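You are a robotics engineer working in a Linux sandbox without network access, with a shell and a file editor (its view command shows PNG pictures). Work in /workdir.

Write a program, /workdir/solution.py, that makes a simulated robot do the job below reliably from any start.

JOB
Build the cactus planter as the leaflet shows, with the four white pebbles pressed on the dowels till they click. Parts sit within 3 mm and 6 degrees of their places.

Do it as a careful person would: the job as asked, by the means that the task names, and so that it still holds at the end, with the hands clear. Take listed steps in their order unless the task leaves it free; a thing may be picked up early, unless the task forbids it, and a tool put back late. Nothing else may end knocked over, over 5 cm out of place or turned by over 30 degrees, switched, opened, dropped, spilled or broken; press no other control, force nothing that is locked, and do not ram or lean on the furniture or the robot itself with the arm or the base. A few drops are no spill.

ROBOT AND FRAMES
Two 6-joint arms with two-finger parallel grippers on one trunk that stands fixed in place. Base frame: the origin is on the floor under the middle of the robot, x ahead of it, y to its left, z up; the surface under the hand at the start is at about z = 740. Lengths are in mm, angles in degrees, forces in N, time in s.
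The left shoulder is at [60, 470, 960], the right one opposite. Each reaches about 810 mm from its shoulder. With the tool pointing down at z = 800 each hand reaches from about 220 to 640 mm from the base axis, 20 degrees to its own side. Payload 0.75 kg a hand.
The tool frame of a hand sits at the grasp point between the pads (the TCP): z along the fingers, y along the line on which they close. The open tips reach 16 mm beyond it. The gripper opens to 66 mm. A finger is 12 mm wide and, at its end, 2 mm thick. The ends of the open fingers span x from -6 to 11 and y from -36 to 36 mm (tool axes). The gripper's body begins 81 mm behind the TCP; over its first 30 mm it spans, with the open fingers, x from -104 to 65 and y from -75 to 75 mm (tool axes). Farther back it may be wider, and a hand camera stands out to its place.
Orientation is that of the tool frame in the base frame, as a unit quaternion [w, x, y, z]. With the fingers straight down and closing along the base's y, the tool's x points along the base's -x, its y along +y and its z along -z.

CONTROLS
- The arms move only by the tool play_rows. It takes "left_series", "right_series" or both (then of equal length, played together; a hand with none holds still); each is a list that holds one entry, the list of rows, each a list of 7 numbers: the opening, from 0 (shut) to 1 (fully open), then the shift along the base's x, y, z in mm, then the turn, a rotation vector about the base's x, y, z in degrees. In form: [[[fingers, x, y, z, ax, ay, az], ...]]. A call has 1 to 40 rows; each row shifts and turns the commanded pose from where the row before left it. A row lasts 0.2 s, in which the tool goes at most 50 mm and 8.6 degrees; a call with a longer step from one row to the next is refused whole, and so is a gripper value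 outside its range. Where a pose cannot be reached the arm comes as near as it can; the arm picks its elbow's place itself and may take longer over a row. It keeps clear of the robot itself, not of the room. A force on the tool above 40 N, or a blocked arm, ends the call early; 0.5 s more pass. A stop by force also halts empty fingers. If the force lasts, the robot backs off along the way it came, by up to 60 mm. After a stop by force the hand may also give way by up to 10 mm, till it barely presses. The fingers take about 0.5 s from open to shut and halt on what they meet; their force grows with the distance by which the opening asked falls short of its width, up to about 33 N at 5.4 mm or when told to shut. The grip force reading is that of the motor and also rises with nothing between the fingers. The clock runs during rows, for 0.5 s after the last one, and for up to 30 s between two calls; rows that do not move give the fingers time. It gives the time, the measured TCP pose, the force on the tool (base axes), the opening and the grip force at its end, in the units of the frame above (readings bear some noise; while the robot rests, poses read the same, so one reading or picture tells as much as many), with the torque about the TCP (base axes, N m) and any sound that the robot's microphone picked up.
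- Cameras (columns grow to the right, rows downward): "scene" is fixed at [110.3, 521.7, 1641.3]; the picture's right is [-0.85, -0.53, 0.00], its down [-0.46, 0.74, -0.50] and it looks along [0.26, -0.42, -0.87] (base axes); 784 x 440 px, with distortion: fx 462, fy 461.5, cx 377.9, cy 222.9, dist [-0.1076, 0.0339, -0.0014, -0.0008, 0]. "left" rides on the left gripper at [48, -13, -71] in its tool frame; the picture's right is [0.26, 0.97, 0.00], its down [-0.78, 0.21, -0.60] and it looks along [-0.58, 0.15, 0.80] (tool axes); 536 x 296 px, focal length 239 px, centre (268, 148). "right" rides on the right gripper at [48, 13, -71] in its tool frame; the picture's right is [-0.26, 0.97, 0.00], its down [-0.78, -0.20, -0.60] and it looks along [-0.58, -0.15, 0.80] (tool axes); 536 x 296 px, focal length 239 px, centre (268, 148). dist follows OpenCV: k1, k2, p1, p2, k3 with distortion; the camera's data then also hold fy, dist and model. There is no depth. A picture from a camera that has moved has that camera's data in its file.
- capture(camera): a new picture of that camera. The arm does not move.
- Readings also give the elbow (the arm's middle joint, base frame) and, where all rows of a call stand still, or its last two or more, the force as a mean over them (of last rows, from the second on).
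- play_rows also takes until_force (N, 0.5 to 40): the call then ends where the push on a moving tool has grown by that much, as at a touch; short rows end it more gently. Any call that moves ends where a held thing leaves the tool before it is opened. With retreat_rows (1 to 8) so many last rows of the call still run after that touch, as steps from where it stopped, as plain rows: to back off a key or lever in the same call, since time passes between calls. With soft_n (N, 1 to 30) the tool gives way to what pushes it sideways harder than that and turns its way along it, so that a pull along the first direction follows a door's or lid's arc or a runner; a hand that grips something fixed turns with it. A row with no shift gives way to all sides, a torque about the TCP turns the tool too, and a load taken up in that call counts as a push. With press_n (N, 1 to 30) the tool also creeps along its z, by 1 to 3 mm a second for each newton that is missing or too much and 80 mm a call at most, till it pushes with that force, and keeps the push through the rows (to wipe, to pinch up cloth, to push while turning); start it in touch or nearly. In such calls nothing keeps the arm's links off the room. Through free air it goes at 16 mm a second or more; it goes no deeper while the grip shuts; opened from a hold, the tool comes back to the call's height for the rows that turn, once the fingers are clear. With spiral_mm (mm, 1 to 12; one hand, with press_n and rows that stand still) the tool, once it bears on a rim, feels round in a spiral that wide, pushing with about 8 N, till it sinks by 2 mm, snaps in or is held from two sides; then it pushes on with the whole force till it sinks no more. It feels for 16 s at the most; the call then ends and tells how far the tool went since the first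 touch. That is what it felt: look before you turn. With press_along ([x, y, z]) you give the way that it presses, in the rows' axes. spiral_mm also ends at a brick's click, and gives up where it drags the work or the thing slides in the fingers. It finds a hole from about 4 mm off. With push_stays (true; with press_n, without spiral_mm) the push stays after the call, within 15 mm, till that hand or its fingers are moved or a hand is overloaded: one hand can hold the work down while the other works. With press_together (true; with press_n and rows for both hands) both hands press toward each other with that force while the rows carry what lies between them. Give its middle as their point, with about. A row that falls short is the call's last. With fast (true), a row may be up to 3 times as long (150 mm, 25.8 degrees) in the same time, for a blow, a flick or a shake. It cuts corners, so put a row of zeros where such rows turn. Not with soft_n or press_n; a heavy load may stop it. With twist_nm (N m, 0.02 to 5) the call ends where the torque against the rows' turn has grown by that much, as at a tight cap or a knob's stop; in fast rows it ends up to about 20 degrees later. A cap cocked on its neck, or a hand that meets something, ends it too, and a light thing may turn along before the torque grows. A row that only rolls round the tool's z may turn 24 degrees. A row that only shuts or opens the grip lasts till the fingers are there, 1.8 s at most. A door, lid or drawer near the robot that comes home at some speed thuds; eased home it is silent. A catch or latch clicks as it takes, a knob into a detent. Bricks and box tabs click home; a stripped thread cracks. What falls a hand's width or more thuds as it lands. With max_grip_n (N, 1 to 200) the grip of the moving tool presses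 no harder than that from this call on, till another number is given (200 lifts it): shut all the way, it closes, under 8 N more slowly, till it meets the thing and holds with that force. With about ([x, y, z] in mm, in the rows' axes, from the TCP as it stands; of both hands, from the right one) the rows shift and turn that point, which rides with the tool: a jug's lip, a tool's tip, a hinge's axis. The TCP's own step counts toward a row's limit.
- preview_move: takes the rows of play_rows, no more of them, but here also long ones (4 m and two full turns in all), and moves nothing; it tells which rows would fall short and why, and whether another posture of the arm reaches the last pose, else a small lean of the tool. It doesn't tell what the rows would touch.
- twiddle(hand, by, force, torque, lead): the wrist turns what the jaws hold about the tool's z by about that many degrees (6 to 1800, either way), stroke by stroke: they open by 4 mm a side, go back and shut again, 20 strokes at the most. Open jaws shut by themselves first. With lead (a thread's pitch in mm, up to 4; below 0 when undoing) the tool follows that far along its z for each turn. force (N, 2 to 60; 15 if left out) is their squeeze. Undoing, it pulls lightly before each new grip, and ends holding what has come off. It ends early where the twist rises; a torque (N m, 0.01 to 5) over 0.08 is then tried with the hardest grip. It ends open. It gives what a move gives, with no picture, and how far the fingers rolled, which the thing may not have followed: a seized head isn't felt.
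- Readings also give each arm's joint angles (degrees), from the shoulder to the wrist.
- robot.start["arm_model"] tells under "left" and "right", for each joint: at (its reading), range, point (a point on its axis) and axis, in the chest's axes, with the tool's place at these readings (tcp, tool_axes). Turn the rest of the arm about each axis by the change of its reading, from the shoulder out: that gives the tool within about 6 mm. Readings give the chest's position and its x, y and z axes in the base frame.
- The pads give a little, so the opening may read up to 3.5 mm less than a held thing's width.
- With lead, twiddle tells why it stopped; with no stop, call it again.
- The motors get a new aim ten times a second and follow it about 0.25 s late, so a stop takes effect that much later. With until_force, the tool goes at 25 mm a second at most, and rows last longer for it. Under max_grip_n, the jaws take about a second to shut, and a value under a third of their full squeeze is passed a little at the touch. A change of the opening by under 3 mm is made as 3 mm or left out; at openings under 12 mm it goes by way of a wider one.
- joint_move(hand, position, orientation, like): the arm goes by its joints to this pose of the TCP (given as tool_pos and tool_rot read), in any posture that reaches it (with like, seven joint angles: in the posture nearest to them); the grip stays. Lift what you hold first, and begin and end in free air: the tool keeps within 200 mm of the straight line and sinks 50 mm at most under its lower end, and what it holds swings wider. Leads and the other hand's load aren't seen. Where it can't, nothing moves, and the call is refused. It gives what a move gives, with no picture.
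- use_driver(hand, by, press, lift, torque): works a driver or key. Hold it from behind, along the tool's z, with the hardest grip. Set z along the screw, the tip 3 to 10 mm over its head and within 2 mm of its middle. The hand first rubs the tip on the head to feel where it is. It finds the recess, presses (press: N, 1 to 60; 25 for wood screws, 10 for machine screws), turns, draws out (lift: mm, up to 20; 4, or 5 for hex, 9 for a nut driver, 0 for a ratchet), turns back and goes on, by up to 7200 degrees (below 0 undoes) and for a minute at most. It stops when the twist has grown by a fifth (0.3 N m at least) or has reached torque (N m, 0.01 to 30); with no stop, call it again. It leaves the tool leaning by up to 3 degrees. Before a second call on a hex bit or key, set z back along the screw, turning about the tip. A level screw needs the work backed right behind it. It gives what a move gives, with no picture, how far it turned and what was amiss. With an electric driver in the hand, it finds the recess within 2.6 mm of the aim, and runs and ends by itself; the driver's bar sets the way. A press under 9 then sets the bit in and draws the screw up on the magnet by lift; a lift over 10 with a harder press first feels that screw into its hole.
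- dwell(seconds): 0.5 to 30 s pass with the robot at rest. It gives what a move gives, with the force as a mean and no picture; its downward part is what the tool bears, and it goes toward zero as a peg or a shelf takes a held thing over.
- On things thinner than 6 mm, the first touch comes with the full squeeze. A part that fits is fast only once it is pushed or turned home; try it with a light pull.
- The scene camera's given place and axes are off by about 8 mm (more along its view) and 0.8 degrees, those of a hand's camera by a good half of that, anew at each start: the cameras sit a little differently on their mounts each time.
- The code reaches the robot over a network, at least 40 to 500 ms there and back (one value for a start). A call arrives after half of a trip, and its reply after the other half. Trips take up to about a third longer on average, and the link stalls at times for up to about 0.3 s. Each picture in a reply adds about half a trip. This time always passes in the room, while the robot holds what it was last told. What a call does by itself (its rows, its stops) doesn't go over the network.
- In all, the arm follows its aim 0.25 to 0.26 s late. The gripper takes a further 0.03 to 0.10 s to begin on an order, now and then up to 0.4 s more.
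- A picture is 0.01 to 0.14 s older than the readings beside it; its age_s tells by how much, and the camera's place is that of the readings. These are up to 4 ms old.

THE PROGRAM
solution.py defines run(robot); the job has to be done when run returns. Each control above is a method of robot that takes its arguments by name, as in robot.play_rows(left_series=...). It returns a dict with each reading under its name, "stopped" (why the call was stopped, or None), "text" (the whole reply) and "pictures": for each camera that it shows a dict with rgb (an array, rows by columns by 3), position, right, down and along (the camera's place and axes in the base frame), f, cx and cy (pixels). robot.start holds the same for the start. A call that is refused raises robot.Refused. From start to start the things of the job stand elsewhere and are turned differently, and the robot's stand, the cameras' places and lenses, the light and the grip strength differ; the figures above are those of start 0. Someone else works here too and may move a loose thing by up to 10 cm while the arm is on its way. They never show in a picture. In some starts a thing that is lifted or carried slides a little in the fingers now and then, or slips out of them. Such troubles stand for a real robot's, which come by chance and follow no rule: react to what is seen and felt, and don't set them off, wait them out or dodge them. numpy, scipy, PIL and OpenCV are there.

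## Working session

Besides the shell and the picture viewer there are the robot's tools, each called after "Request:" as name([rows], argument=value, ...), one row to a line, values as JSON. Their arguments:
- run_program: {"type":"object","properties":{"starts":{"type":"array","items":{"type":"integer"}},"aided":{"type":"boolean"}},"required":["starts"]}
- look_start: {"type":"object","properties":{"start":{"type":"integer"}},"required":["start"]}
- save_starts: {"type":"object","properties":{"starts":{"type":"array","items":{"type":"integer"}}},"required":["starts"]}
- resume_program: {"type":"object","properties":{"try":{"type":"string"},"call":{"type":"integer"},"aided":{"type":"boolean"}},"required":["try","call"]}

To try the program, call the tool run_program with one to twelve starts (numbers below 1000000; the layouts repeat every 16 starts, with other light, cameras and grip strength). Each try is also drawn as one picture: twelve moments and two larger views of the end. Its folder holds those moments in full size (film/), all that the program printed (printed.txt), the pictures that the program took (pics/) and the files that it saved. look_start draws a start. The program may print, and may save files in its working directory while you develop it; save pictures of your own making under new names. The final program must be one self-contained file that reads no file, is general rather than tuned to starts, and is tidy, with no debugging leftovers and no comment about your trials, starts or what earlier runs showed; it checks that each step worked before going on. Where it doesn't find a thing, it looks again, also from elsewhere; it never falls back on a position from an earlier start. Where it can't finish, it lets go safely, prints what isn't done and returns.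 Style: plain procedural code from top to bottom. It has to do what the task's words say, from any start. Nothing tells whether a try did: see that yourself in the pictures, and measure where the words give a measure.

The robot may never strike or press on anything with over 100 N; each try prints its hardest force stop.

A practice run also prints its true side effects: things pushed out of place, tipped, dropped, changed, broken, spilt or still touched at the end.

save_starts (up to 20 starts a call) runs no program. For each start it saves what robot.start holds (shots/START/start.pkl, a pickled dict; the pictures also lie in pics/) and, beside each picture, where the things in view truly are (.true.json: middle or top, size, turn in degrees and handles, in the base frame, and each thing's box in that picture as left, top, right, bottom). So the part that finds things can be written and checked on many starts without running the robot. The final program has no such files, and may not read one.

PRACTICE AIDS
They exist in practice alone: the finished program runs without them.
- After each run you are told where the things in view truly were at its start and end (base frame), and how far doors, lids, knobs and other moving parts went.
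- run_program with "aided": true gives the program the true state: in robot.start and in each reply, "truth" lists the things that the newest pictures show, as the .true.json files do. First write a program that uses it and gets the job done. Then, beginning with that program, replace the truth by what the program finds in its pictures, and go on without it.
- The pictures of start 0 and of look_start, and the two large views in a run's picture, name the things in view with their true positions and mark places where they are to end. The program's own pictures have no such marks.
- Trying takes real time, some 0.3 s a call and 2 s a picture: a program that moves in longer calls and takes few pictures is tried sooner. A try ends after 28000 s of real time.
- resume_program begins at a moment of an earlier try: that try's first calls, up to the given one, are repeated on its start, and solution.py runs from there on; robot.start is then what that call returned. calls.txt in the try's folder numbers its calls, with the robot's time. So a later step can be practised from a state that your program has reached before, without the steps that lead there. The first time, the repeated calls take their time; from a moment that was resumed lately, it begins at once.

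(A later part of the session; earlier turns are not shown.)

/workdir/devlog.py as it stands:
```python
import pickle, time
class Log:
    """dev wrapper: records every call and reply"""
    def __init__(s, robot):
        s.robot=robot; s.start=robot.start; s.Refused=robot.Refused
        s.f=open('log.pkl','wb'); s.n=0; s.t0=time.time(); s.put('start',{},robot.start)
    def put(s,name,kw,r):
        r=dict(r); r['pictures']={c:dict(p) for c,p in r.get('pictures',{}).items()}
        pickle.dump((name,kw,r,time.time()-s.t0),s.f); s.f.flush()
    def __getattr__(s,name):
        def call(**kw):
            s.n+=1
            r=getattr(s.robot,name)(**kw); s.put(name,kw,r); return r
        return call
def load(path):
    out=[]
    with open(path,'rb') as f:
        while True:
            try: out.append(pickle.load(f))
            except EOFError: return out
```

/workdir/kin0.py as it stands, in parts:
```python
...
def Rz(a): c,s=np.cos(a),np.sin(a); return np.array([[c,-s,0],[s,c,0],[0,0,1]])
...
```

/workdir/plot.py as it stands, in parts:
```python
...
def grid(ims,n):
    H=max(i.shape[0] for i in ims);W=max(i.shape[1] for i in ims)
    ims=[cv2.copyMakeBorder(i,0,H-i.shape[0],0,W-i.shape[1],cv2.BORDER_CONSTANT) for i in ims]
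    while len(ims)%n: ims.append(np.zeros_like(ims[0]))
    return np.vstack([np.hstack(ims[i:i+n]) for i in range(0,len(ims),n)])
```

```bash
cd /workdir; cat > trk0.py <<'E'
import devlog,numpy as np,itertools,cv2,pickle,plot
from kin0 import *
from scipy.ndimage import map_coordinates
CO=np.array(list(itertools.product((-.5,.5),repeat=3)))
def camR(p): return np.array([p['right'],p['down'],p['along']]).T
def orth(R): u,s,v=np.linalg.svd(R); return u@v
def expm(w): return cv2.Rodrigues(np.asarray(w,float))[0]
G=dict(base_h=15.,dx=84.,dy=39.,dr=4.,rail_x=0,)
def boxes(things):
    B=[]
    for k,t in enumerate(things):
        n=t['name']; R=Rz(np.radians(t['yaw'])); c=np.array(t['centre'],float); s=np.array(t['size'],float); z0=t['foot_top_z'][0]
        if n=='leaflet': continue
        if n=='planter base': s[2]=G['base_h']
        if n=='cactus board': s[2]=8
        use=t['tilt']<1 and ('slat' in n or 'board' in n or n in('planter base','gravel bed'))
        if t['tilt']<1: c[2]=z0+s[2]/2
        else: s=s+[0,6,12] if 'slat' in n else np.ones(3)*s.max()
        B.append(dict(n=n,R=R,c=c,s=s,use=use,k=k))
        if n=='cactus board': B.append(dict(n='rail',R=R,c=c+R@[0,70,13],s=np.array([190,40,18.]),use=False,k=k))
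    return B
def hidden(B,eye,X):
    hid=np.zeros(len(X),bool)
    for b in B:
        o=(eye-b['c'])@b['R']; d=(X-eye)@b['R']; h=b['s']/2-.3
        with np.errstate(all='ignore'):
            t1=(-h-o)/d;t2=(h-o)/d
        lo=np.minimum(t1,t2).max(1);hi=np.maximum(t1,t2).min(1)
        hid|=(lo<hi)&(lo<.998)&(hi>0)
    return hid
def samples(B,eye):
    X=[];T=[];K=[]
    for b in B:
        if not b['use']: continue
        o=(eye-b['c'])@b['R'];h=b['s']/2
        for a in range(3):
            i,j=[k for k in range(3) if k!=a]
            for si in(-1,1):
                for sj in(-1,1):
                    vi,vj=si*o[i]>h[i],sj*o[j]>h[j]
                    if not(vi or vj) or (a==2 and h[2]<8): continue
                    if vi and vj and b['n']!='gravel bed': continue
                    n=int(b['s'][a]/6); P=np.zeros((n,3));P[:,a]=(np.arange(n)+.5)/n*2*h[a]-h[a];P[:,i]=si*h[i];P[:,j]=sj*h[j]
                    X.append(P@b['R'].T+b['c']);T.append(np.tile(b['R'][:,a],(n,1)));K.append(np.full(n,b['k']))
    X,T,K=map(np.concatenate,(X,T,K)); ok=~hidden(B,eye,X)
    return X[ok],T[ok],K[ok]
def proj(p,R,c,X):
    Y=(X-c)@R; return Y[:,:2]/np.maximum(Y[:,2:],1)*p['f']+[p['cx']-.5,p['cy']-.5],Y[:,2]
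def fmask(h):
    m=np.zeros((296,536),np.uint8)
    for P in ([(0,215),(195,105),(222,140),(190,296),(0,296)],[(330,62),(536,85),(536,296),(425,296),(330,120)]):
        cv2.fillPoly(m,[np.array(P)],1)
    return m if h=='right' else m[:,::-1]
def colours(p):
    I=p['rgb'].astype(np.float32)+4; r,g,b=I[...,0],I[...,1],I[...,2]
    return np.dstack([(b>1.25*r)&(b>90),(r>1.45*g)&(r>1.9*b)&(r>70)]).astype(np.float32)
def render(p,R,c,B):
    im=np.zeros((296,536,3),np.uint8)
    for b in sorted(B,key=lambda b:b['c'][2]):
        col=(1,0,0) if 'board' in b['n'] or b['n']=='rail' else (0,1,0) if b['n'] in('planter base','short slat') else (0,0,0)
        if 'pebble' in b['n']: continue
        uv,z=proj(p,R,c,(CO*b['s'])@b['R'].T+b['c'])
        if z.min()>5: cv2.fillConvexPoly(im,cv2.convexHull(np.clip(uv,-9000,9000).astype(np.int32)),col)
    return im[...,:2].astype(np.float32)
def coarse(p,h,R,c,B):
    C=(colours(p)-.35)*(1-fmask(h))[...,None]; best=None
    for a in np.radians(np.arange(-6,6.1,1.5)):
        R1=R@Rz(a); M=cv2.copyMakeBorder(render(p,R1,c,B),36,36,36,36,cv2.BORDER_REPLICATE)
        S=cv2.matchTemplate(M,C.astype(np.float32),cv2.TM_CCORR); _,v,_,(x,y)=cv2.minMaxLoc(S)
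        if best is None or v>best[0]: best=(v,R1@expm([-(y-36)/270,(x-36)/300,0]))
    return best[1]
def match(p,h,R,c,B,rng):
    X,T,K=samples(B,c); uv,z=proj(p,R,c,X); u2,_=proj(p,R,c,X+T*.5)
    t=u2-uv; t/=np.linalg.norm(t,axis=1,keepdims=True)+1e-9; n=t[:,::-1]*[1,-1]
    ok=(z>30)&(z<600)&(uv>3).all(1)&(uv<[532,292]).all(1)
    ok[ok]=fmask(h)[uv[ok,1].astype(int),uv[ok,0].astype(int)]==0
    X,uv,n,t,K=X[ok],uv[ok],n[ok],t[ok],K[ok]
    s=np.arange(-rng-1,rng+1.01,.5); I=p['rgb'].astype(np.float32)
    V=0
    for o in(-1.5,0,1.5):
        Q=(uv[:,None]+n[:,None]*s[:,None]+t[:,None]*o).astype(np.float32)
        V=V+cv2.remap(I,Q[...,0],Q[...,1],cv2.INTER_LINEAR,borderMode=cv2.BORDER_REPLICATE)/3
    g=np.linalg.norm(V[:,3:]-V[:,:-3],axis=2); sm=(s[3:]+s[:-3])/2
    i=np.clip(np.argmax(g*np.exp(-.5*(sm/rng/1.2)**2),1),2,g.shape[1]-3); a=np.arange(len(i))
    W=np.stack([g[a,i+k] for k in range(-2,3)],1); gm=W[:,2]; W=W-W.min(1,keepdims=True)+1e-6
    d=sm[i]+(W*np.arange(-2,3)*.5).sum(1)/W.sum(1)
    ok=gm>12
    return X[ok],(uv+n*d[:,None])[ok],n[ok],K[ok]
def solve(p,R,c,M,sig,R0,c0):
    X,m,n,K=M
    for it in range(4):
        f=lambda x:((proj(p,R@expm(x[:3]),c+x[3:],X)[0]-m)*n).sum(1)
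        r=f(np.zeros(6)); J=np.stack([(f(e)-r)/e.sum() for e in np.diag([1e-5]*3+[1e-2]*3)],1)
        w=1/(1+(r/sig)**2)**2/sig**2/4
        P=np.array([1/.1**2]*3+[1/8.**2]*3); H=J.T@(J*w[:,None])+np.diag(P)
        x=-np.linalg.solve(H,J.T@(w*r)+P*np.r_[cv2.Rodrigues(R0.T@R)[0].ravel(),c-c0])
        R=R@expm(x[:3]);c=c+x[3:]
    return R,c,r,H
def track(p,h,B):
    R0=orth(camR(p));c0=p['position'];R=R0;c=c0
    for k in range(2): R=coarse(p,h,R,c,B)
    for rng in(12,10,7,5,4,3,2,2):
        M=match(p,h,R,c,B,rng)
        if len(M[0])<30: return None
        R,c,r,H=solve(p,R,c,M,rng/2.5,R0,c0)
    return R,c,M,r,H
def draw(p,R,c,B,z=2):
    im=cv2.resize(p['rgb'][...,::-1],None,fx=z,fy=z,interpolation=cv2.INTER_CUBIC)
    uv,d=proj(p,R,c,samples(B,c)[0])
    for u in uv[d>30]:
        if abs(u).max()<2000: cv2.circle(im,tuple(((u+.5)*z-.5).round().astype(int)),1,(0,255,0),-1)
    return im
def allthings(L):
    D={}
    for n,kw,r,t in L:
        for t in r.get('truth',[]): D.setdefault((t['name'],tuple(t['centre'])),t)
    return list(D.values())
if __name__=='__main__':
    np.set_printoptions(precision=2,suppress=True,linewidth=200)
    ims=[]
    for s in (0,3,5,8,10,11):
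        L=devlog.load(f'runs/005_start{s}/log.pkl'); B=boxes(allthings(L)); out=[]
        for i,(n,kw,r,t) in enumerate(L):
            for h,p in r['pictures'].items():
                if h=='scene' or not i or L[i-1][2][h+'_gripper_width']<60: continue
                try: T=track(p,h,B)
                except Exception as e: T=None
                if T: out.append((i,h,T))
                if T and s==5 and i in(7,25,100,11): ims.append(draw(p,T[0],T[1],B,1.6))
        pickle.dump(out,open(f'v/trk{s}.pkl','wb'))
        print(s,len(out),np.percentile([np.median(abs(T[3])) for i,h,T in out],[10,50,90]))
    cv2.imwrite('v/a.png',plot.grid(ims,2))
E
time python3 trk0.py
```

```text
Traceback (most recent call last):
  File "/workdir/trk0.py", line 122, in <module>
    L=devlog.load(f'runs/005_start{s}/log.pkl'); B=boxes(allthings(L)); out=[]
                                                   ~~~~~^^^^^^^^^^^^^^
  File "/workdir/trk0.py", line 12, in boxes
    n=t['name']; R=Rz(np.radians(t['yaw'])); c=np.array(t['centre'],float); s=np.array(t['size'],float); z0=t['foot_top_z'][0]
                                 ~^^^^^^^
KeyError: 'yaw'

real	0m0.501s
user	0m0.513s
sys	0m0.093s
```

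View /workdir/v/a.png

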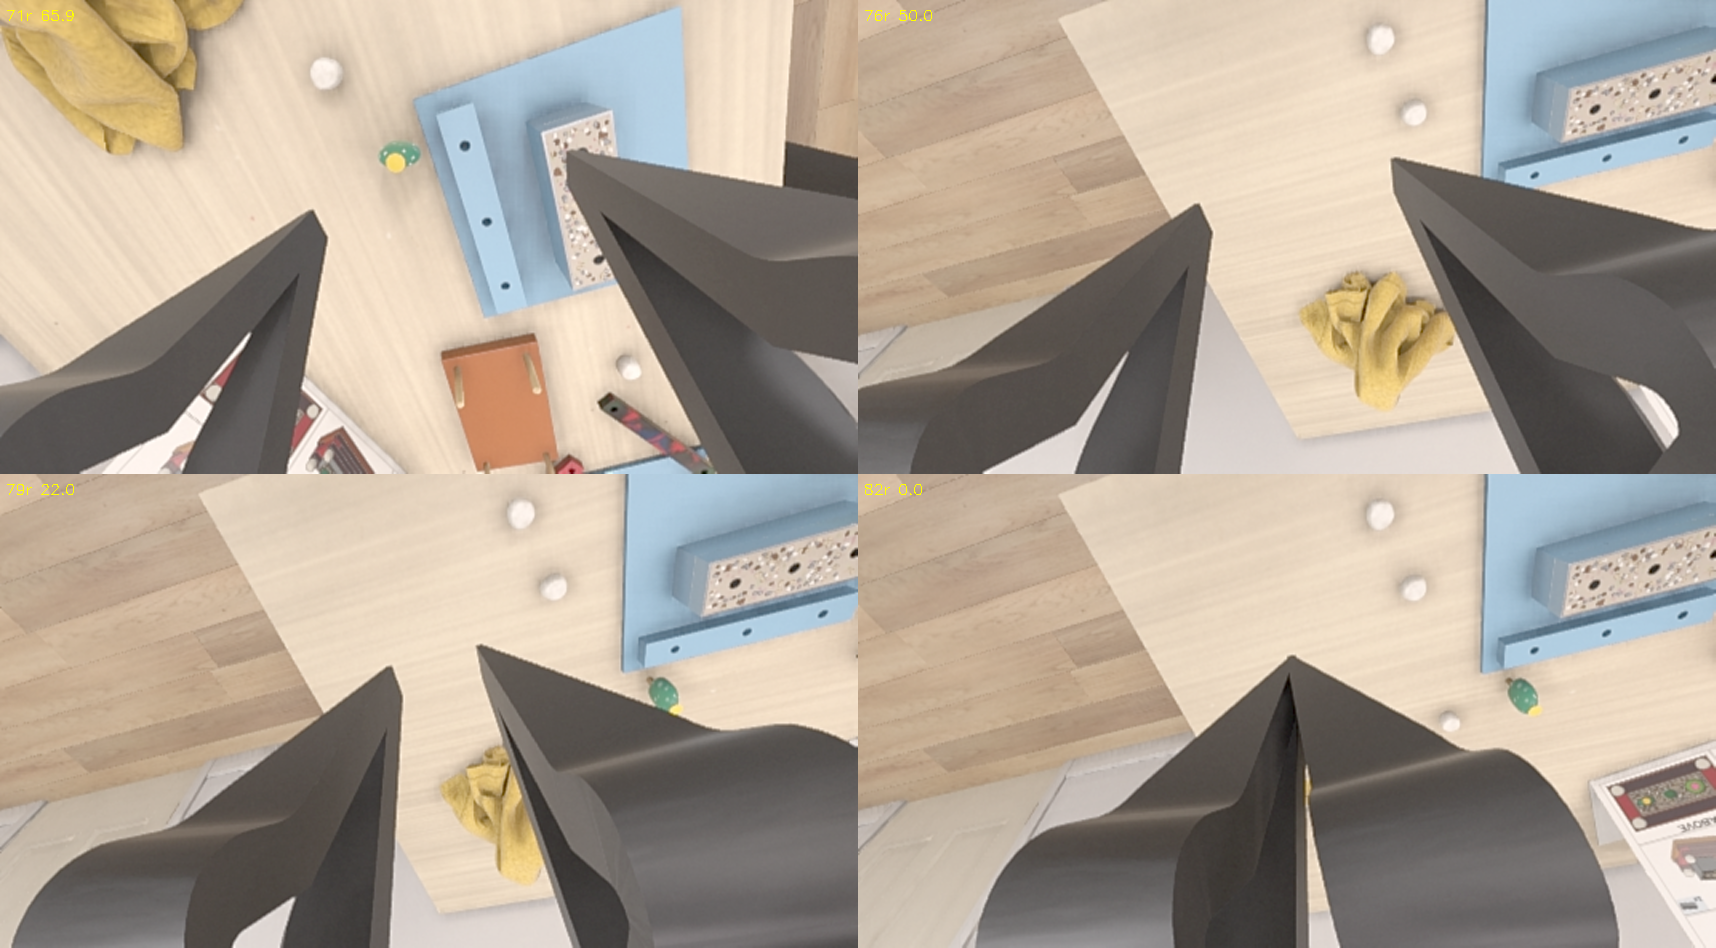

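```bash
cd /workdir; sed -i "s/for t in r.get('truth',\[\]): D.setdefault((t\['name'\],tuple(t\['centre'\])),t)/for t in r.get('truth',[]):\n            if 'yaw' in t: D.setdefault((t['name'],tuple(t['centre'])),t)\n            else: ODD.add(str(t))/; s/^G=dict/ODD=set()\nG=dict/" trk0.py; echo "    print(list(ODD)[:5])" >> trk0.py; time python3 trk0.py
```

```text
0 60 [0.14 0.24 0.4 ]
3 60 [0.12 0.18 0.31]
5 60 [0.06 0.2  0.35]
8 59 [0.13 0.33 0.47]
10 60 [0.13 0.35 0.46]
11 56 [0.11 0.25 0.41]
["{'name': 'towel', 'centre': [702.0, 541.0, 761.0], 'corners': [[563.0, 566.0, 747.0], [779.0, 456.0, 754.0], [807.0, 564.0, 758.0], [610.0, 674.0, 743.0]], 'top_z': 808.0, 'own_corners': [[807.0, 564.0, 758.0], [807.0, 480.0, 749.0], [658.0, 569.0, 742.0], [610.0, 674.0, 743.0]], 'lies_open': 0.26}", "{'name': 'yellow t-shirt', 'centre': [751.0, -534.0, 775.0], 'corners': [[638.0, -548.0, 751.0], [694.0, -645.0, 741.0], [842.0, -546.0, 747.0], [781.0, -417.0, 744.0]], 'top_z': 871.0, 'own_corners': [[756.0, -454.0, 742.0], [774.0, -531.0, 742.0], [651.0, -552.0, 741.0], [823.0, -474.0, 743.0]], 'lies_open': 0.18, 'neck': [698.0, -627.0, 742.0]}", "{'name': 'towel', 'centre': [652.0, 591.0, 761.0], 'corners': [[513.0, 616.0, 747.0], [729.0, 506.0, 754.0], [757.0, 614.0, 758.0], [560.0, 724.0, 743.0]], 'top_z': 808.0, 'own_corners': [[757.0, 614.0, 758.0], [757.0, 530.0, 749.0], [608.0, 619.0, 742.0], [560.0, 724.0, 743.0]], 'lies_open': 0.26}", "{'name': 'towel', 'centre': [702.0, 441.0, 761.0], 'corners': [[563.0, 466.0, 747.0], [779.0, 356.0, 754.0], [807.0, 464.0, 758.0], [610.0, 574.0, 743.0]], 'top_z': 808.0, 'own_corners': [[807.0, 464.0, 758.0], [807.0, 380.0, 749.0], [658.0, 469.0, 742.0], [610.0, 574.0, 743.0]], 'lies_open': 0.26}"]
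real	1m21.680s
user	1m19.979s
sys	0m0.988s
```

View /workdir/v/a.png

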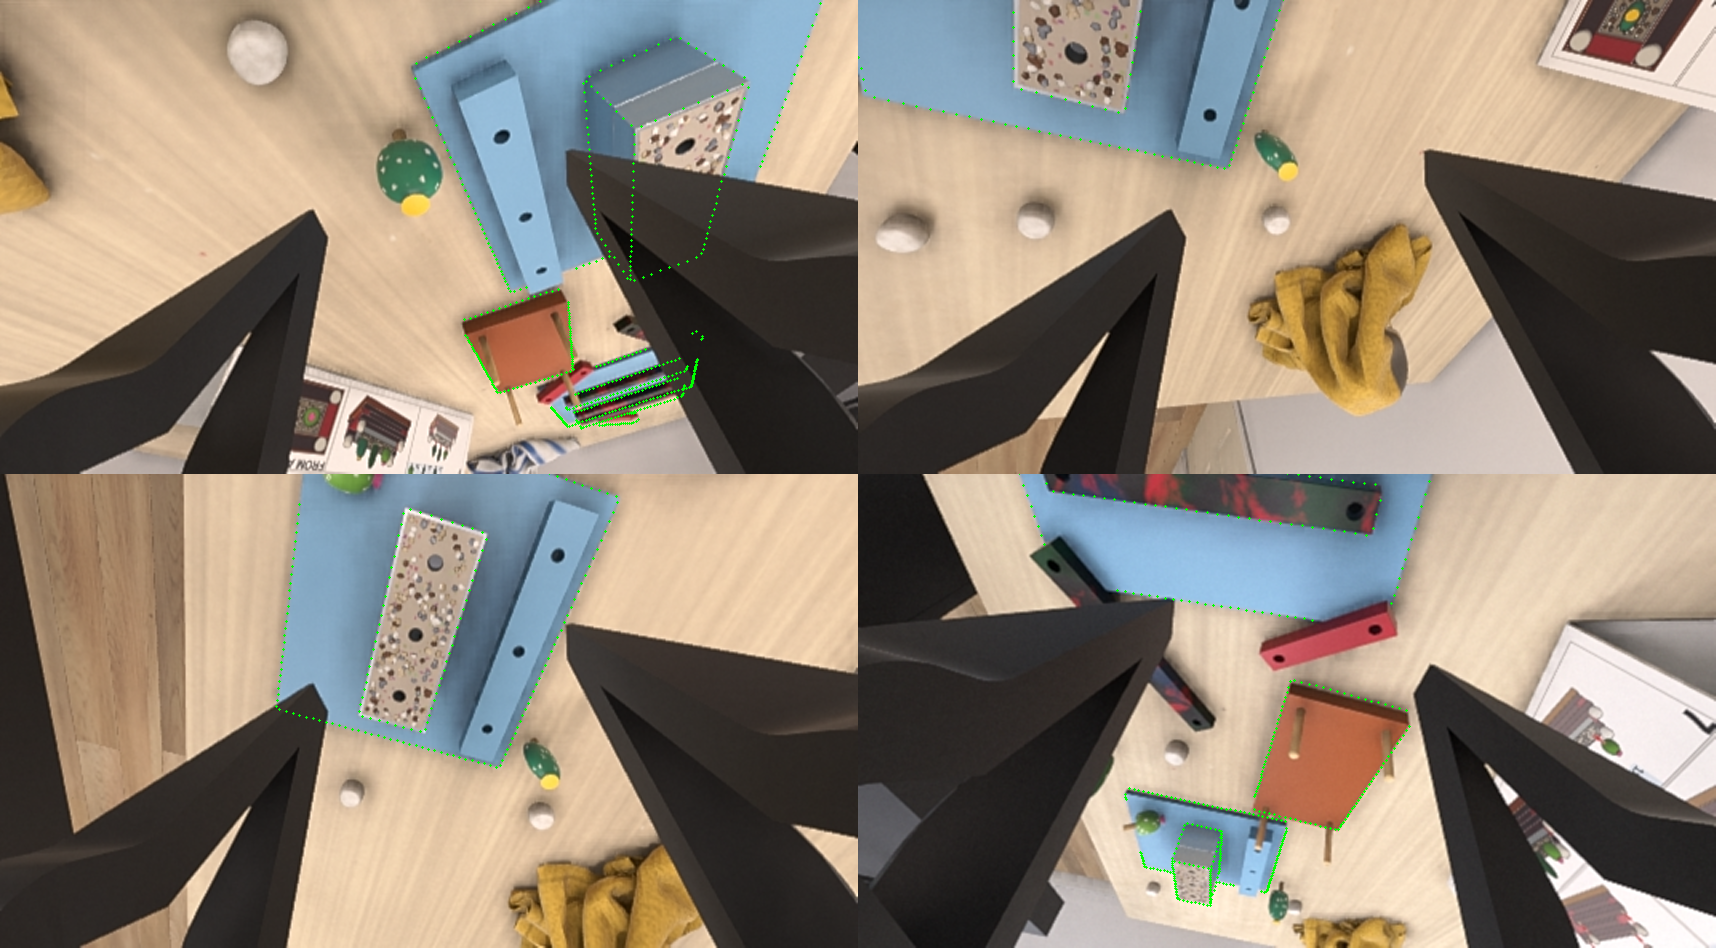

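```bash
cd /workdir; python3 - <<'E'
from trk0 import *
np.set_printoptions(precision=1,suppress=True,linewidth=200)
s=5
L=devlog.load(f'runs/005_start{s}/log.pkl')
for i,h,(R,c,M,r,H) in pickle.load(open(f'v/trk{s}.pkl','rb'))[:30]:
    p=L[i][2]['pictures'][h]; Rt=rot(L[i-1][2][h+'_tool_rot'])
    print(i,np.degrees(Rot.from_matrix(R@camR(p).T).as_rotvec()),c-p['position'],'| tool',np.degrees(Rot.from_matrix(R@camR(p).T).as_rotvec())@Rt,(c-p['position'])@Rt,len(r),'%.2f'%np.mean(abs(r)<.7),np.delete(L[i-1][2][h+'_joint angles'],2).astype(int))
E
```

```text
5 [-0.8 -0.2 -1.6] [-3.1 -4.   2.5] | tool [ 1.3 -0.1  1.3] [ 3.7 -1.  -4.1] 129 0.81 [ -4  10 100  23  64 -44]
7 [-0.8 -0.8 -1.4] [ 0.  -3.9 -1.3] | tool [1.2 0.5 1.3] [ 4.1 -0.6  0.3] 199 0.80 [  1  41  63  14  82 -85]
9 [ 0.5 -2.  -1.1] [ 1.6 -0.3  0.1] | tool [-1.2 -1.7  1.1] [-1.6  0.2 -0.2] 47 0.96 [18 34 58  0 90 37]
11 [ 0.4 -0.7 -1.3] [-2.1  6.5  1.4] | tool [-0.6 -0.5  1.3] [ 6.2  2.8 -1.5] 80 0.97 [20 15 91 -3 56 74]
13 [-0.2 -0.8 -1.3] [-3.3 -1.4  0.4] | tool [ 1.1 -0.4  1.1] [ 3.1  1.  -1.5] 34 0.97 [ 11  22 100   5  40 -32]
16 [-0.1 -0.9 -1.3] [-3.5 -1.9  0.2] | tool [ 1.  -0.5  1.1] [ 3.7  0.8 -1.4] 38 1.00 [ 11  22 100   5  40 -32]
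19 [-0.3 -0.8 -1.3] [-3.3 -1.5  0.7] | tool [ 1.1 -0.3  1.1] [ 3.1  0.8 -1.8] 34 1.00 [ 10  22 100   4  39 -32]
21 [ 0.4 -0.6 -1. ] [-0.9  4.5 -4.5] | tool [-0.3 -0.5  1.1] [4.7 2.7 3.5] 59 0.98 [ 26  14 105 -19  41  70]
23 [-0.5 -0.9 -1.1] [-4.5  6.1 -0.3] | tool [-0.3 -1.   1.1] [7.1 2.6 0.9] 192 0.73 [29 23 80  4 80 62]
25 [-0.2 -1.  -1.4] [-3.7  6.4  1. ] | tool [-1.  -0.7  1.2] [7.4 0.2 0.5] 137 1.00 [24 23 75 11 83 80]
27 [-0.2 -1.7 -0.9] [ 1.8 -2.9  2.5] | tool [1.4 0.4 1.3] [ 3.7 -0.8 -2. ] 132 0.89 [ 16  50  48 -10  91 -85]
29 [-1.1 -0.5 -2. ] [-4.3 -2.8  2.8] | tool [1.8 0.3 1.5] [ 3.7  1.3 -4.3] 96 0.92 [ -1  10 105  21  55 -57]
32 [-1.2 -0.4 -2. ] [-4.  -2.8  2.8] | tool [1.7 0.3 1.5] [ 3.5  1.  -4.2] 100 0.90 [ -1  10 106  22  54 -56]
35 [-1.2 -0.4 -2. ] [-4.1 -2.9  3.2] | tool [1.8 0.4 1.5] [ 3.5  1.  -4.7] 96 0.90 [ -2  10 106  21  54 -57]
37 [-0.4 -1.4 -1.3] [-5.8 -0.4  0.4] | tool [ 0.5 -1.2  1.5] [5.1 2.1 1.7] 125 0.82 [24 37 66  5 96 -1]
39 [-0.4 -1.3 -1.4] [-5.8  1.  -0.2] | tool [ 0.5 -1.3  1.4] [4.9 2.7 1.7] 173 0.84 [24 21 75  8 95  4]
41 [-0.8  5.9 -1.9] [-8.1  1.4 -0.5] | tool [0.2 5.7 2.3] [ 7.7  2.8 -0.9] 58 0.62 [ 30   4 117   0  44  20]
43 [ 0.4 -0.7 -1.9] [-2.4 -1.9 -1.2] | tool [ 1.1 -0.3  1.7] [2.3 2.2 0.2] 198 0.89 [ 34  26  74   7  62 -50]
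45 [ 0.8 -0.3 -0.6] [-4.1  5.5 -0.8] | tool [-0.6  0.2  0.8] [ 6.5  2.2 -1.1] 136 0.74 [ 41  16 107 -21  49  88]
48 [ 0.9 -0.2 -0.7] [-4.2  5.6 -0.6] | tool [-0.6  0.3  0.9] [ 6.5  2.2 -1.2] 136 0.73 [ 41  15 108 -21  49  89]
51 [ 0.9 -0.3 -0.6] [-4.6  5.3 -1. ] | tool [-0.7  0.2  0.9] [ 6.8  1.8 -0.9] 136 0.74 [ 41  15 108 -21  49  88]
53 [-3.2 -2.7  1.2] [ 6.5 -8.3  6.8] | tool [ 3.3  2.5 -1.6] [ 6.7 -8.8 -5.8] 81 0.40 [ 12  31  85  -2  54 -65]
55 [-0.7 -1.4 -1. ] [-0.6 -1.8  1.7] | tool [1.4 0.3 1.2] [ 2.1  0.2 -1.5] 169 0.91 [ 13  33  67  -6  82 -60]
57 [-0.  -0.4 -1. ] [-0.3  2.5 -1.3] | tool [ 0.2 -0.4  1. ] [0.4 2.6 1.1] 88 0.91 [23 13 93 -8 63 25]
59 [-0.3 -0.3 -1.4] [ 1.9 -5.2  0.8] | tool [0.4 0.2 1.4] [ 4.2 -3.5 -1. ] 158 0.88 [  8  26  82   3  67 -63]
61 [-1.6  0.3 -1.8] [-0.1 -4.5  3.3] | tool [1.2 1.2 1.8] [ 2.6 -1.5 -4.7] 104 0.83 [ -3  28  81  21  73 -67]
64 [-1.1 -0.2 -1.7] [-1.2 -3.8  0.5] | tool [1.2 0.5 1.5] [ 3.5 -0.8 -1.8] 108 0.82 [ -3  28  81  22  73 -68]
67 [-1.8  0.2 -1.8] [-0.1 -4.1  3.9] | tool [1.3 1.3 1.7] [ 2.1 -1.2 -5.1] 96 0.78 [ -3  28  81  21  73 -68]
69 [ 0.2 -0.6 -2.1] [-5.6 -5.  -3.1] | tool [ 1.2 -0.7  1.6] [7.7 2.6 0.6] 77 0.99 [ 32  51  51  21  63 -38]
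71 [-0.9 -1.7 -0.9] [-0.5  0.1  2.4] | tool [1.5 0.7 1.3] [ 0.4  0.7 -2.4] 233 0.84 [ 14  35  49  -9 101 -74]
```

```bash
cd /workdir; cat > ba0.py <<'E'
from trk0 import *
import sys
from scipy.optimize import least_squares
np.set_printoptions(precision=2,suppress=True,linewidth=220)
def mount(h):
    s=1 if h=='right' else -1
    return orth(np.array([[-.2560*s,.9667,0],[-.7765,-.2056*s,-.5955],[-.5757,-.1524*s,.8033]]).T),np.array([48.,12.7*s,-71.3])
def chain(h,q):
    s=1 if h=='right' else -1
    q=np.radians(q); p0=np.array([60,-470*s,960.])
    R1=Rz(s*q[0]); R2=R1@Ry(q[1]); p1=p0+R2@[59.55,0,300]
    R3=R2@Ry(q[2]-np.pi/2); p2=p1+R3@[300,0,0]; R4=R3@Rx(s*q[3]); R5=R4@Ry(q[4]); p3=p2+R5@[199.7,0,0]
    return np.array([p0,p0,p1,p2,p2,p3]),np.array([[0,0,s],R1[:,1],R1[:,1],s*R3[:,0],R4[:,1],s*R5[:,0]]),R5@Rx(s*q[5])@T0
def torque(h,q):
    P,A,R=chain(h,q); t=np.zeros(6)
    for m,c,n in((.79,P[1]*.3+P[2]*.7,2),(.75,P[2]*.42+P[3]*.58,4),(.12,P[3]+.2*(P[5]-P[3]),5),(.7,P[5]+R@[-12,0,-95],6)):
        t[:n]+=(np.cross(c-P[:n],[0,0,-9.81e-3*m])*A[:n]).sum(1)
    return t
def data(s,h):
    L=devlog.load(f'runs/005_start{s}/log.pkl'); out=[]; Rm,cm=mount(h); things=allthings(L)
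    for i,hh,(R,c,M,r,H) in pickle.load(open(f'v/trk{s}.pkl','rb')):
        if hh!=h or np.mean(abs(r)<.7)<.68 or len(r)<60: continue
        p=dict(L[i][2]['pictures'][h]); del p['rgb']; Rt=orth(camR(p))@Rm.T; q=ik(h,p['position']-Rt@cm,Rt)
        j=i-2
        while h+'_joint angles' not in L[j][2]: j-=1
        ok=abs(r)<1.2
        out.append(dict(i=i,p=p,q=q,M=[m[ok] for m in M],tau=torque(h,q),dq=q-np.delete(L[j][2][h+'_joint angles'],2),R=R,c=c))
    return out,things
def camera(h,d,x):
    q=d['q']+x[:6]+x[12:18]*d['tau']+x[18:24]*np.sign(d['dq'])+x[24:30]*np.tanh(d['tau']/.02)*[0,0,0,1,1,1]
    p,R=fk(h,q); Rm,cm=mount(h)
    return R@expm(np.radians(x[6:9]))@Rm,p+R@(cm+x[9:12])
def moved(d,things,y):
    X,m,n,K=d['M']; C=np.array([t['centre'] for t in things])[K]; D=y.reshape(-1,3)[K]; a=np.radians(D[:,2]); V=X-C
    return X+np.c_[D[:,0]-a*V[:,1],D[:,1]+a*V[:,0],0*a]
def fit(h,D,things,sig):
    sg=np.r_[sig,np.ones(3*len(things))*.3]; free=sg>0
    def full(z): x=np.zeros(len(sg)); x[free]=z; return x
    def f(z):
        x=full(z); out=[z/sg[free]]
        for d in D:
            R,c=camera(h,d,x); out.append(((proj(d['p'],R,c,moved(d,things,x[30:]))[0]-d['M'][1])*d['M'][2]).sum(1))
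        return np.concatenate(out)
    z=least_squares(f,np.zeros(free.sum()),max_nfev=6).x
    s=least_squares(f,z,loss='soft_l1',max_nfev=10); return full(s.x),s.fun[free.sum():]
if __name__=='__main__':
  for s in (0,3,5,8,10,11):
    for h in('right','left'):
        D,things=data(s,h); print('==',s,h,len(D))
        base=[3]*6+[2]*3+[5]*3
        for name,sig in(('off',base+[0]*18),('grav',base+[0,1,1,5,5,5]+[0]*12),('all',base+[0,1,1,5,5,5]+[1]*6+[0,0,0,1,1,1])):
            x,r=fit(h,D,things,sig); print(name,'%.2f'%r.std(),*( [x[:6],x[6:12],x[12:18],x[18:24],x[27:30]] if name=='all' else []))
E
time python3 ba0.py
```

```text
== 0 right 28
off 0.97
grav 0.94
all 0.94 [-0.97 -0.01  0.27  3.51 -0.7   0.67] [-0.44  0.28  0.37  0.27 -0.49 -2.2 ] [ 0.    0.   -0.16 -0.11 -0.5  17.32] [ 0.01  0.02 -0.01 -0.01  0.01  0.  ] [-0.02  0.03 -0.45]
== 0 left 30
off 0.65
grav 0.63
all 0.59 [ 0.75  0.21  0.21 -1.9  -1.2  -1.37] [ 0.06  0.47  1.03 -0.32 -3.05  0.05] [ 0.    0.   -0.02  0.19 -0.34  2.31] [ 0.04  0.02  0.03 -0.03  0.01  0.02] [-0.07  0.02  0.09]
== 3 right 27
off 0.47
grav 0.43
all 0.41 [ 0.67 -0.7   1.21 -2.16 -1.01 -1.2 ] [ 0.2   0.21 -1.07 -1.56  3.64 -6.7 ] [ 0.    0.06 -0.12 -0.01  0.21 -0.22] [-0.   -0.01 -0.    0.   -0.    0.01] [ 0.03 -0.11 -0.02]
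== 3 left 30
off 0.48
grav 0.47
all 0.45 [ 1.31 -0.26  0.4  -3.21 -0.98  1.35] [ 0.38 -0.17 -0.72  1.76  0.56 -6.33] [ 0.   -0.01  0.03  0.18  0.16  9.98] [ 0.02  0.    0.01 -0.01  0.    0.01] [ 0.03 -0.03 -0.11]
== 5 right 23
off 0.61
grav 0.60
all 0.57 [ 0.11  0.13  0.17 -0.2  -1.24  0.88] [ 0.31  0.13  0.52  5.29  0.02 -3.15] [ 0.    0.03 -0.05  0.31 -0.33 -3.7 ] [-0.   -0.03 -0.03 -0.02  0.   -0.02] [-0.1   0.    0.28]
== 5 left 29
off 0.50
grav 0.48
all 0.48 [ 0.16  0.66  0.22 -1.44  1.55  1.61] [ 0.21 -0.26 -0.26 -0.74 -3.05 -3.11] [ 0.   -0.03 -0.1  -0.43 -0.27 -1.22] [-0.01 -0.02 -0.02 -0.   -0.02 -0.01] [-0.01 -0.    0.02]
== 8 right 23
off 1.38
grav 1.35
all 1.28 [ 1.06  0.8  -1.31 -3.21  1.34  0.61] [ 0.06 -0.   -0.1  -4.66  1.98  4.16] [ 0.   -0.01  0.18 -0.37 -0.4  -1.63] [ 0.02  0.01  0.11 -0.03  0.03  0.09] [-0.04 -0.06 -0.3 ]
== 8 left 26
off 0.90
grav 0.88
all 0.87 [ 0.6   0.58 -0.78 -1.22 -0.56 -0.05] [ 0.08 -0.11  0.16 -3.63 -0.29  3.1 ] [ 0.   -0.04  0.09 -0.21 -0.44  8.  ] [ 0.02 -0.02 -0.02 -0.02  0.01  0.02] [ 0.03  0.01 -0.14]
== 10 right 18
off 0.83
grav 0.72
all 0.64 [ 0.31  0.59  0.25 -1.25  1.06 -1.7 ] [ 0.01  0.34 -0.84  5.49  1.9  -4.64] [ 0.   -0.05 -0.2   0.1   0.43 -3.11] [ 0.    0.08  0.03 -0.02  0.02  0.01] [-0.1  -0.02  0.1 ]
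== 10 left 26
off 0.51
grav 0.51
all 0.49 [ 0.86  0.73  0.29 -3.47  1.73  0.56] [ 0.16  0.1  -0.31 -7.64  1.81 -1.38] [ 0.   -0.03 -0.2  -0.51 -0.32 -6.75] [-0.    0.   -0.01  0.    0.   -0.  ] [0.05 0.05 0.15]
== 11 right 21
off 0.63
grav 0.61
all 0.57 [-1.45  0.31  0.04  2.65  1.28  0.36] [-0.14 -0.    0.01  1.43  1.51 -7.16] [ 0.   -0.02 -0.11 -0.05  0.63 29.34] [ 0.    0.02 -0.02  0.   -0.03 -0.06] [-0.02 -0.11 -0.62]
== 11 left 29
off 0.53
grav 0.53
all 0.52 [-0.81 -0.26  0.68  1.66 -0.11  0.63] [ 0.03  0.06  0.13  0.3  -4.04 -7.93] [ 0.    0.01 -0.08  0.03  0.14 -0.33] [ 0.    0.    0.   -0.02 -0.    0.01] [-0.03 -0.02  0.03]
real	1m24.912s
user	2m10.361s
sys	0m0.243s
```

```bash
cd /workdir
cat > geo0.py <<'E'
from ba0 import *
def calibrated(s):
    try: return pickle.load(open(f'v/cal{s}.pkl','rb'))
    except FileNotFoundError: pass
    out={}
    for h in('right','left'):
        D,things=data(s,h); x,r=fit(h,D,things,[3]*6+[2]*3+[5]*3+[0,1,1,0,0,0]+[0]*12); out[h]=x
    pickle.dump(out,open(f'v/cal{s}.pkl','wb')); return out
def pics(s):
    L=devlog.load(f'runs/005_start{s}/log.pkl'); X=calibrated(s); out=[]
    for i,(n,kw,r,t) in enumerate(L):
        for h,p in r['pictures'].items():
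            if h=='scene': continue
            Rm,cm=mount(h); Rt=orth(camR(p))@Rm.T; q=ik(h,p['position']-Rt@cm,Rt)
            R,c=camera(h,dict(q=q,tau=torque(h,q),dq=0*q),X[h]); out.append((h,p,R,c))
    return out,allthings(L)
def rect(p,R,c,O,U,V,w,hh,k):
    u,v=np.meshgrid((np.arange(int(w*k))+.5)/k-w/2,(np.arange(int(hh*k))+.5)/k-hh/2)
    X=O+u.reshape(-1,1)*U+v.reshape(-1,1)*V; uv=proj(p,R,c,X)[0].reshape(*u.shape,2).astype(np.float32)
    im=cv2.remap(p['rgb'][...,::-1],uv[...,0],uv[...,1],cv2.INTER_CUBIC)
    for a in np.arange(-100,101,5):
        x=int((a+w/2)*k);y=int((a+hh/2)*k); l=10 if a%10==0 else 5
        cv2.line(im,(x,0),(x,l*(2 if a==0 else 1)),(0,255,0));cv2.line(im,(0,y),(l*(2 if a==0 else 1),y),(0,255,0))
    return im
def best(P,O,n,score=lambda d:1):
    C=[]
    for h,p,R,c in P:
        uv,z=proj(p,R,c,O[None]); u=uv[0]
        if z[0]>30 and 25<u[0]<510 and 25<u[1]<270 and not fmask(h)[int(u[1]),int(u[0])]: C.append((z[0]/score((c-O)/np.linalg.norm(c-O)),(p,R,c)))
    return sorted(C,key=lambda a:a[0])[:n]
if __name__=='__main__':
    S={s:pics(s) for s in(0,3,5,8,10,11)}
    rows=[]
    def row(name,offs,side,n=7,w=40,hh=40,k=5.5):
        C=[]
        for s,(P,things) in S.items():
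            for t in things:
                if t['name']!=name or t['tilt']>1: continue
                Rr=Rz(np.radians(t['yaw']))
                for o in offs:
                    O=np.array([*t['centre'][:2],t['foot_top_z'][0]])+Rr@o
                    for z,(p,R,c) in best(P,O,1,(lambda d:np.hypot(*d[:2])) if side else (lambda d:d[2]**2)):
                        d=c-O;d[2]=0;d/=np.linalg.norm(d)
                        C.append((z,rect(p,R,c,O,*((np.cross([0,0,1],d),np.array([0,0,-1.])) if side else (Rr[:,0]*np.sign(o[0]+.1),Rr[:,1])),w,hh,k)))
        rows.append(plot.grid([i for z,i in sorted(C,key=lambda a:a[0])[:n]],n))
    row('short slat',[[39,0,13],[-39,0,13]],0);row('long slat',[[84,0,13],[-84,0,13]],0)
    row('gravel bed',[[42,0,52],[-42,0,52],[0,0,52]],0,hh=56)
    row('planter base',[[a*84,b*39,41] for a in(1,-1) for b in(1,-1)],1,hh=70)
    cv2.imwrite('v/a.png',np.vstack(rows))
E
time python3 geo0.py
```

```text
real	0m26.630s
user	0m41.103s
sys	0m0.543s
```

View /workdir/v/a.png

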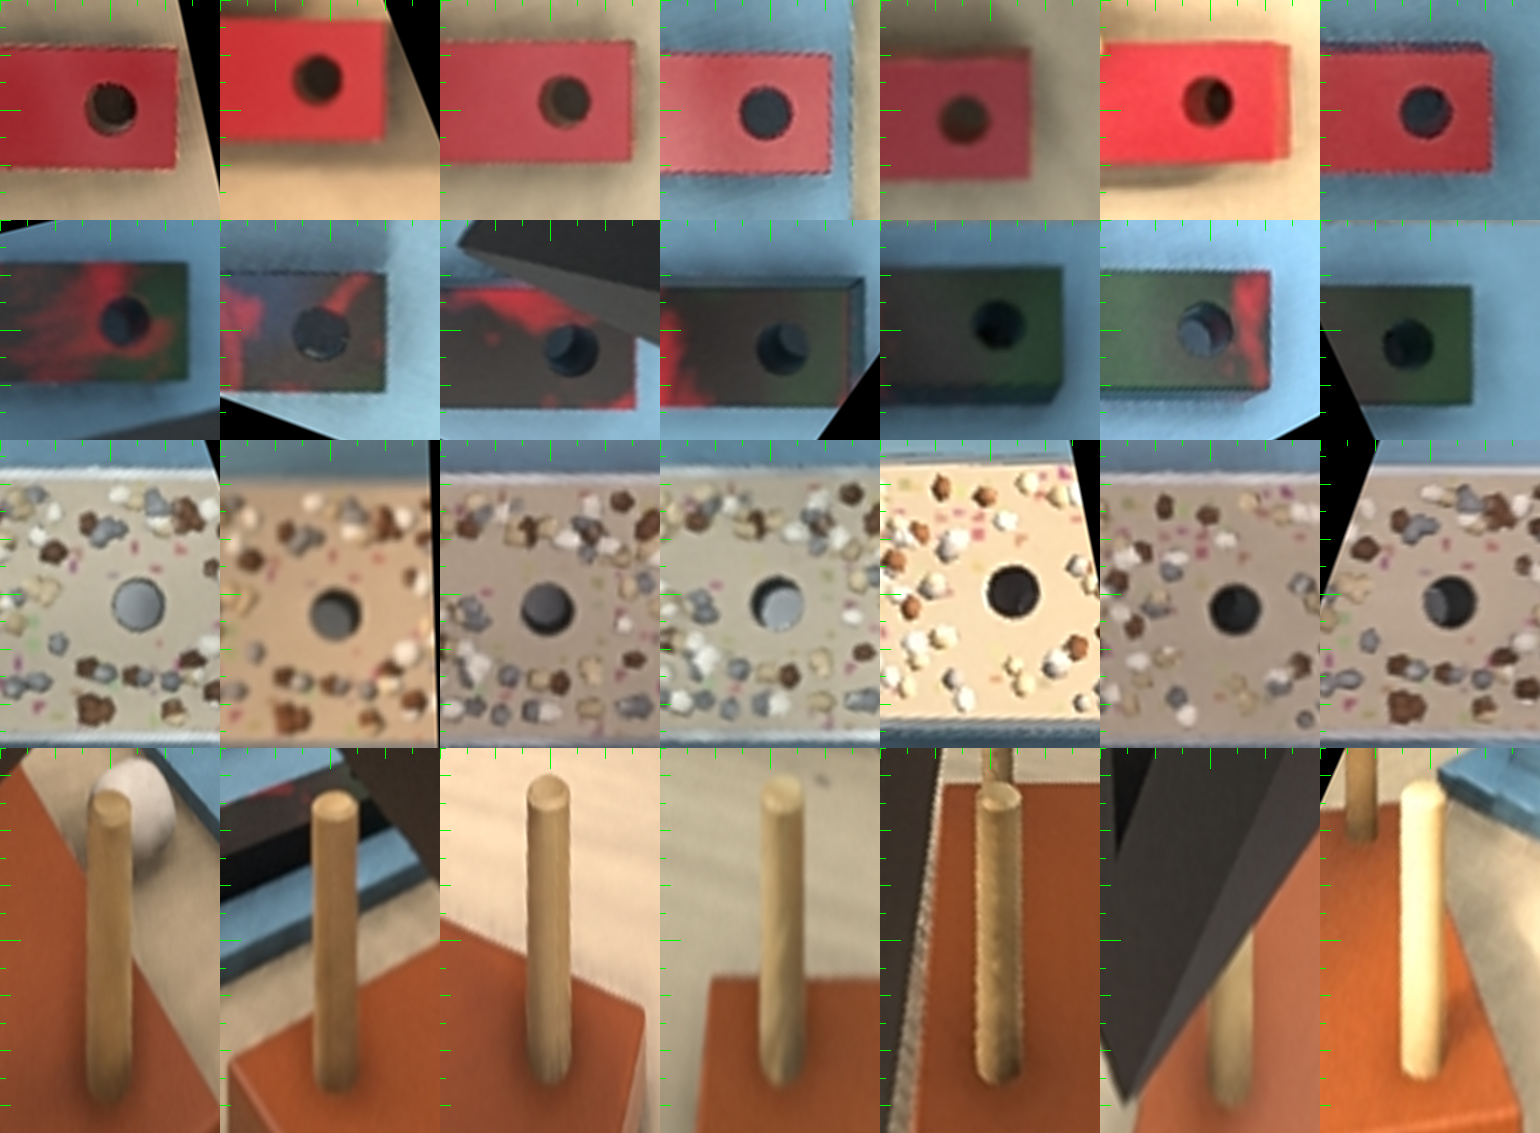

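```bash
cd /workdir; cat > t.py <<'E'
from geo0 import *
S={s:pics(s) for s in(0,3,5,8,10,11)}
rows=[]
def row(name,o,side,n=7,w=44,hh=40,k=5,tilt=lambda t:t<=1,V=None):
    C=[]
    for s,(P,things) in S.items():
        for t in things:
            if t['name']!=name or not tilt(t['tilt']): continue
            Rr=Rz(np.radians(t['yaw']))
            O=np.array([*t['centre'][:2],np.mean(t['foot_top_z'])])+Rr@o
            for z,(p,R,c) in best(P,O,2,(lambda d:np.hypot(*d[:2])**1.5) if side==1 else (lambda d:abs(d@Rr[:,V])**3*(np.sign(d@Rr[:,V])*np.sign(o[V])>0)+1e-3) if V is not None else (lambda d:d[2]**2)):
                d=c-O;d[2]=0;d/=np.linalg.norm(d)
                if V is not None: d=Rr[:,V]
                C.append((z,rect(p,R,c,O,*((np.cross([0,0,1],d),np.array([0,0,-1.])) if side else (Rr[:,0],Rr[:,1])),w,hh,k)))
    rows.append(plot.grid([i for z,i in sorted(C,key=lambda a:a[0])[:n]],n))
row('round pebble cactus',[0,0,0],1,hh=60);row('flat pebble cactus',[0,0,0],1,hh=70);row('tall pebble cactus',[0,0,0],1,hh=78)
row('pebble finial',[0,0,0],1,hh=32);row('pebble finial',[0,0,0],0,hh=36,tilt=lambda t:t>60)
row('gravel bed',[-70,0,0],2,n=5,w=61.6,hh=60,V=0)
cv2.imwrite('v/a.png',np.vstack(rows))
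E
python3 t.py
```

```text
(no output)
```

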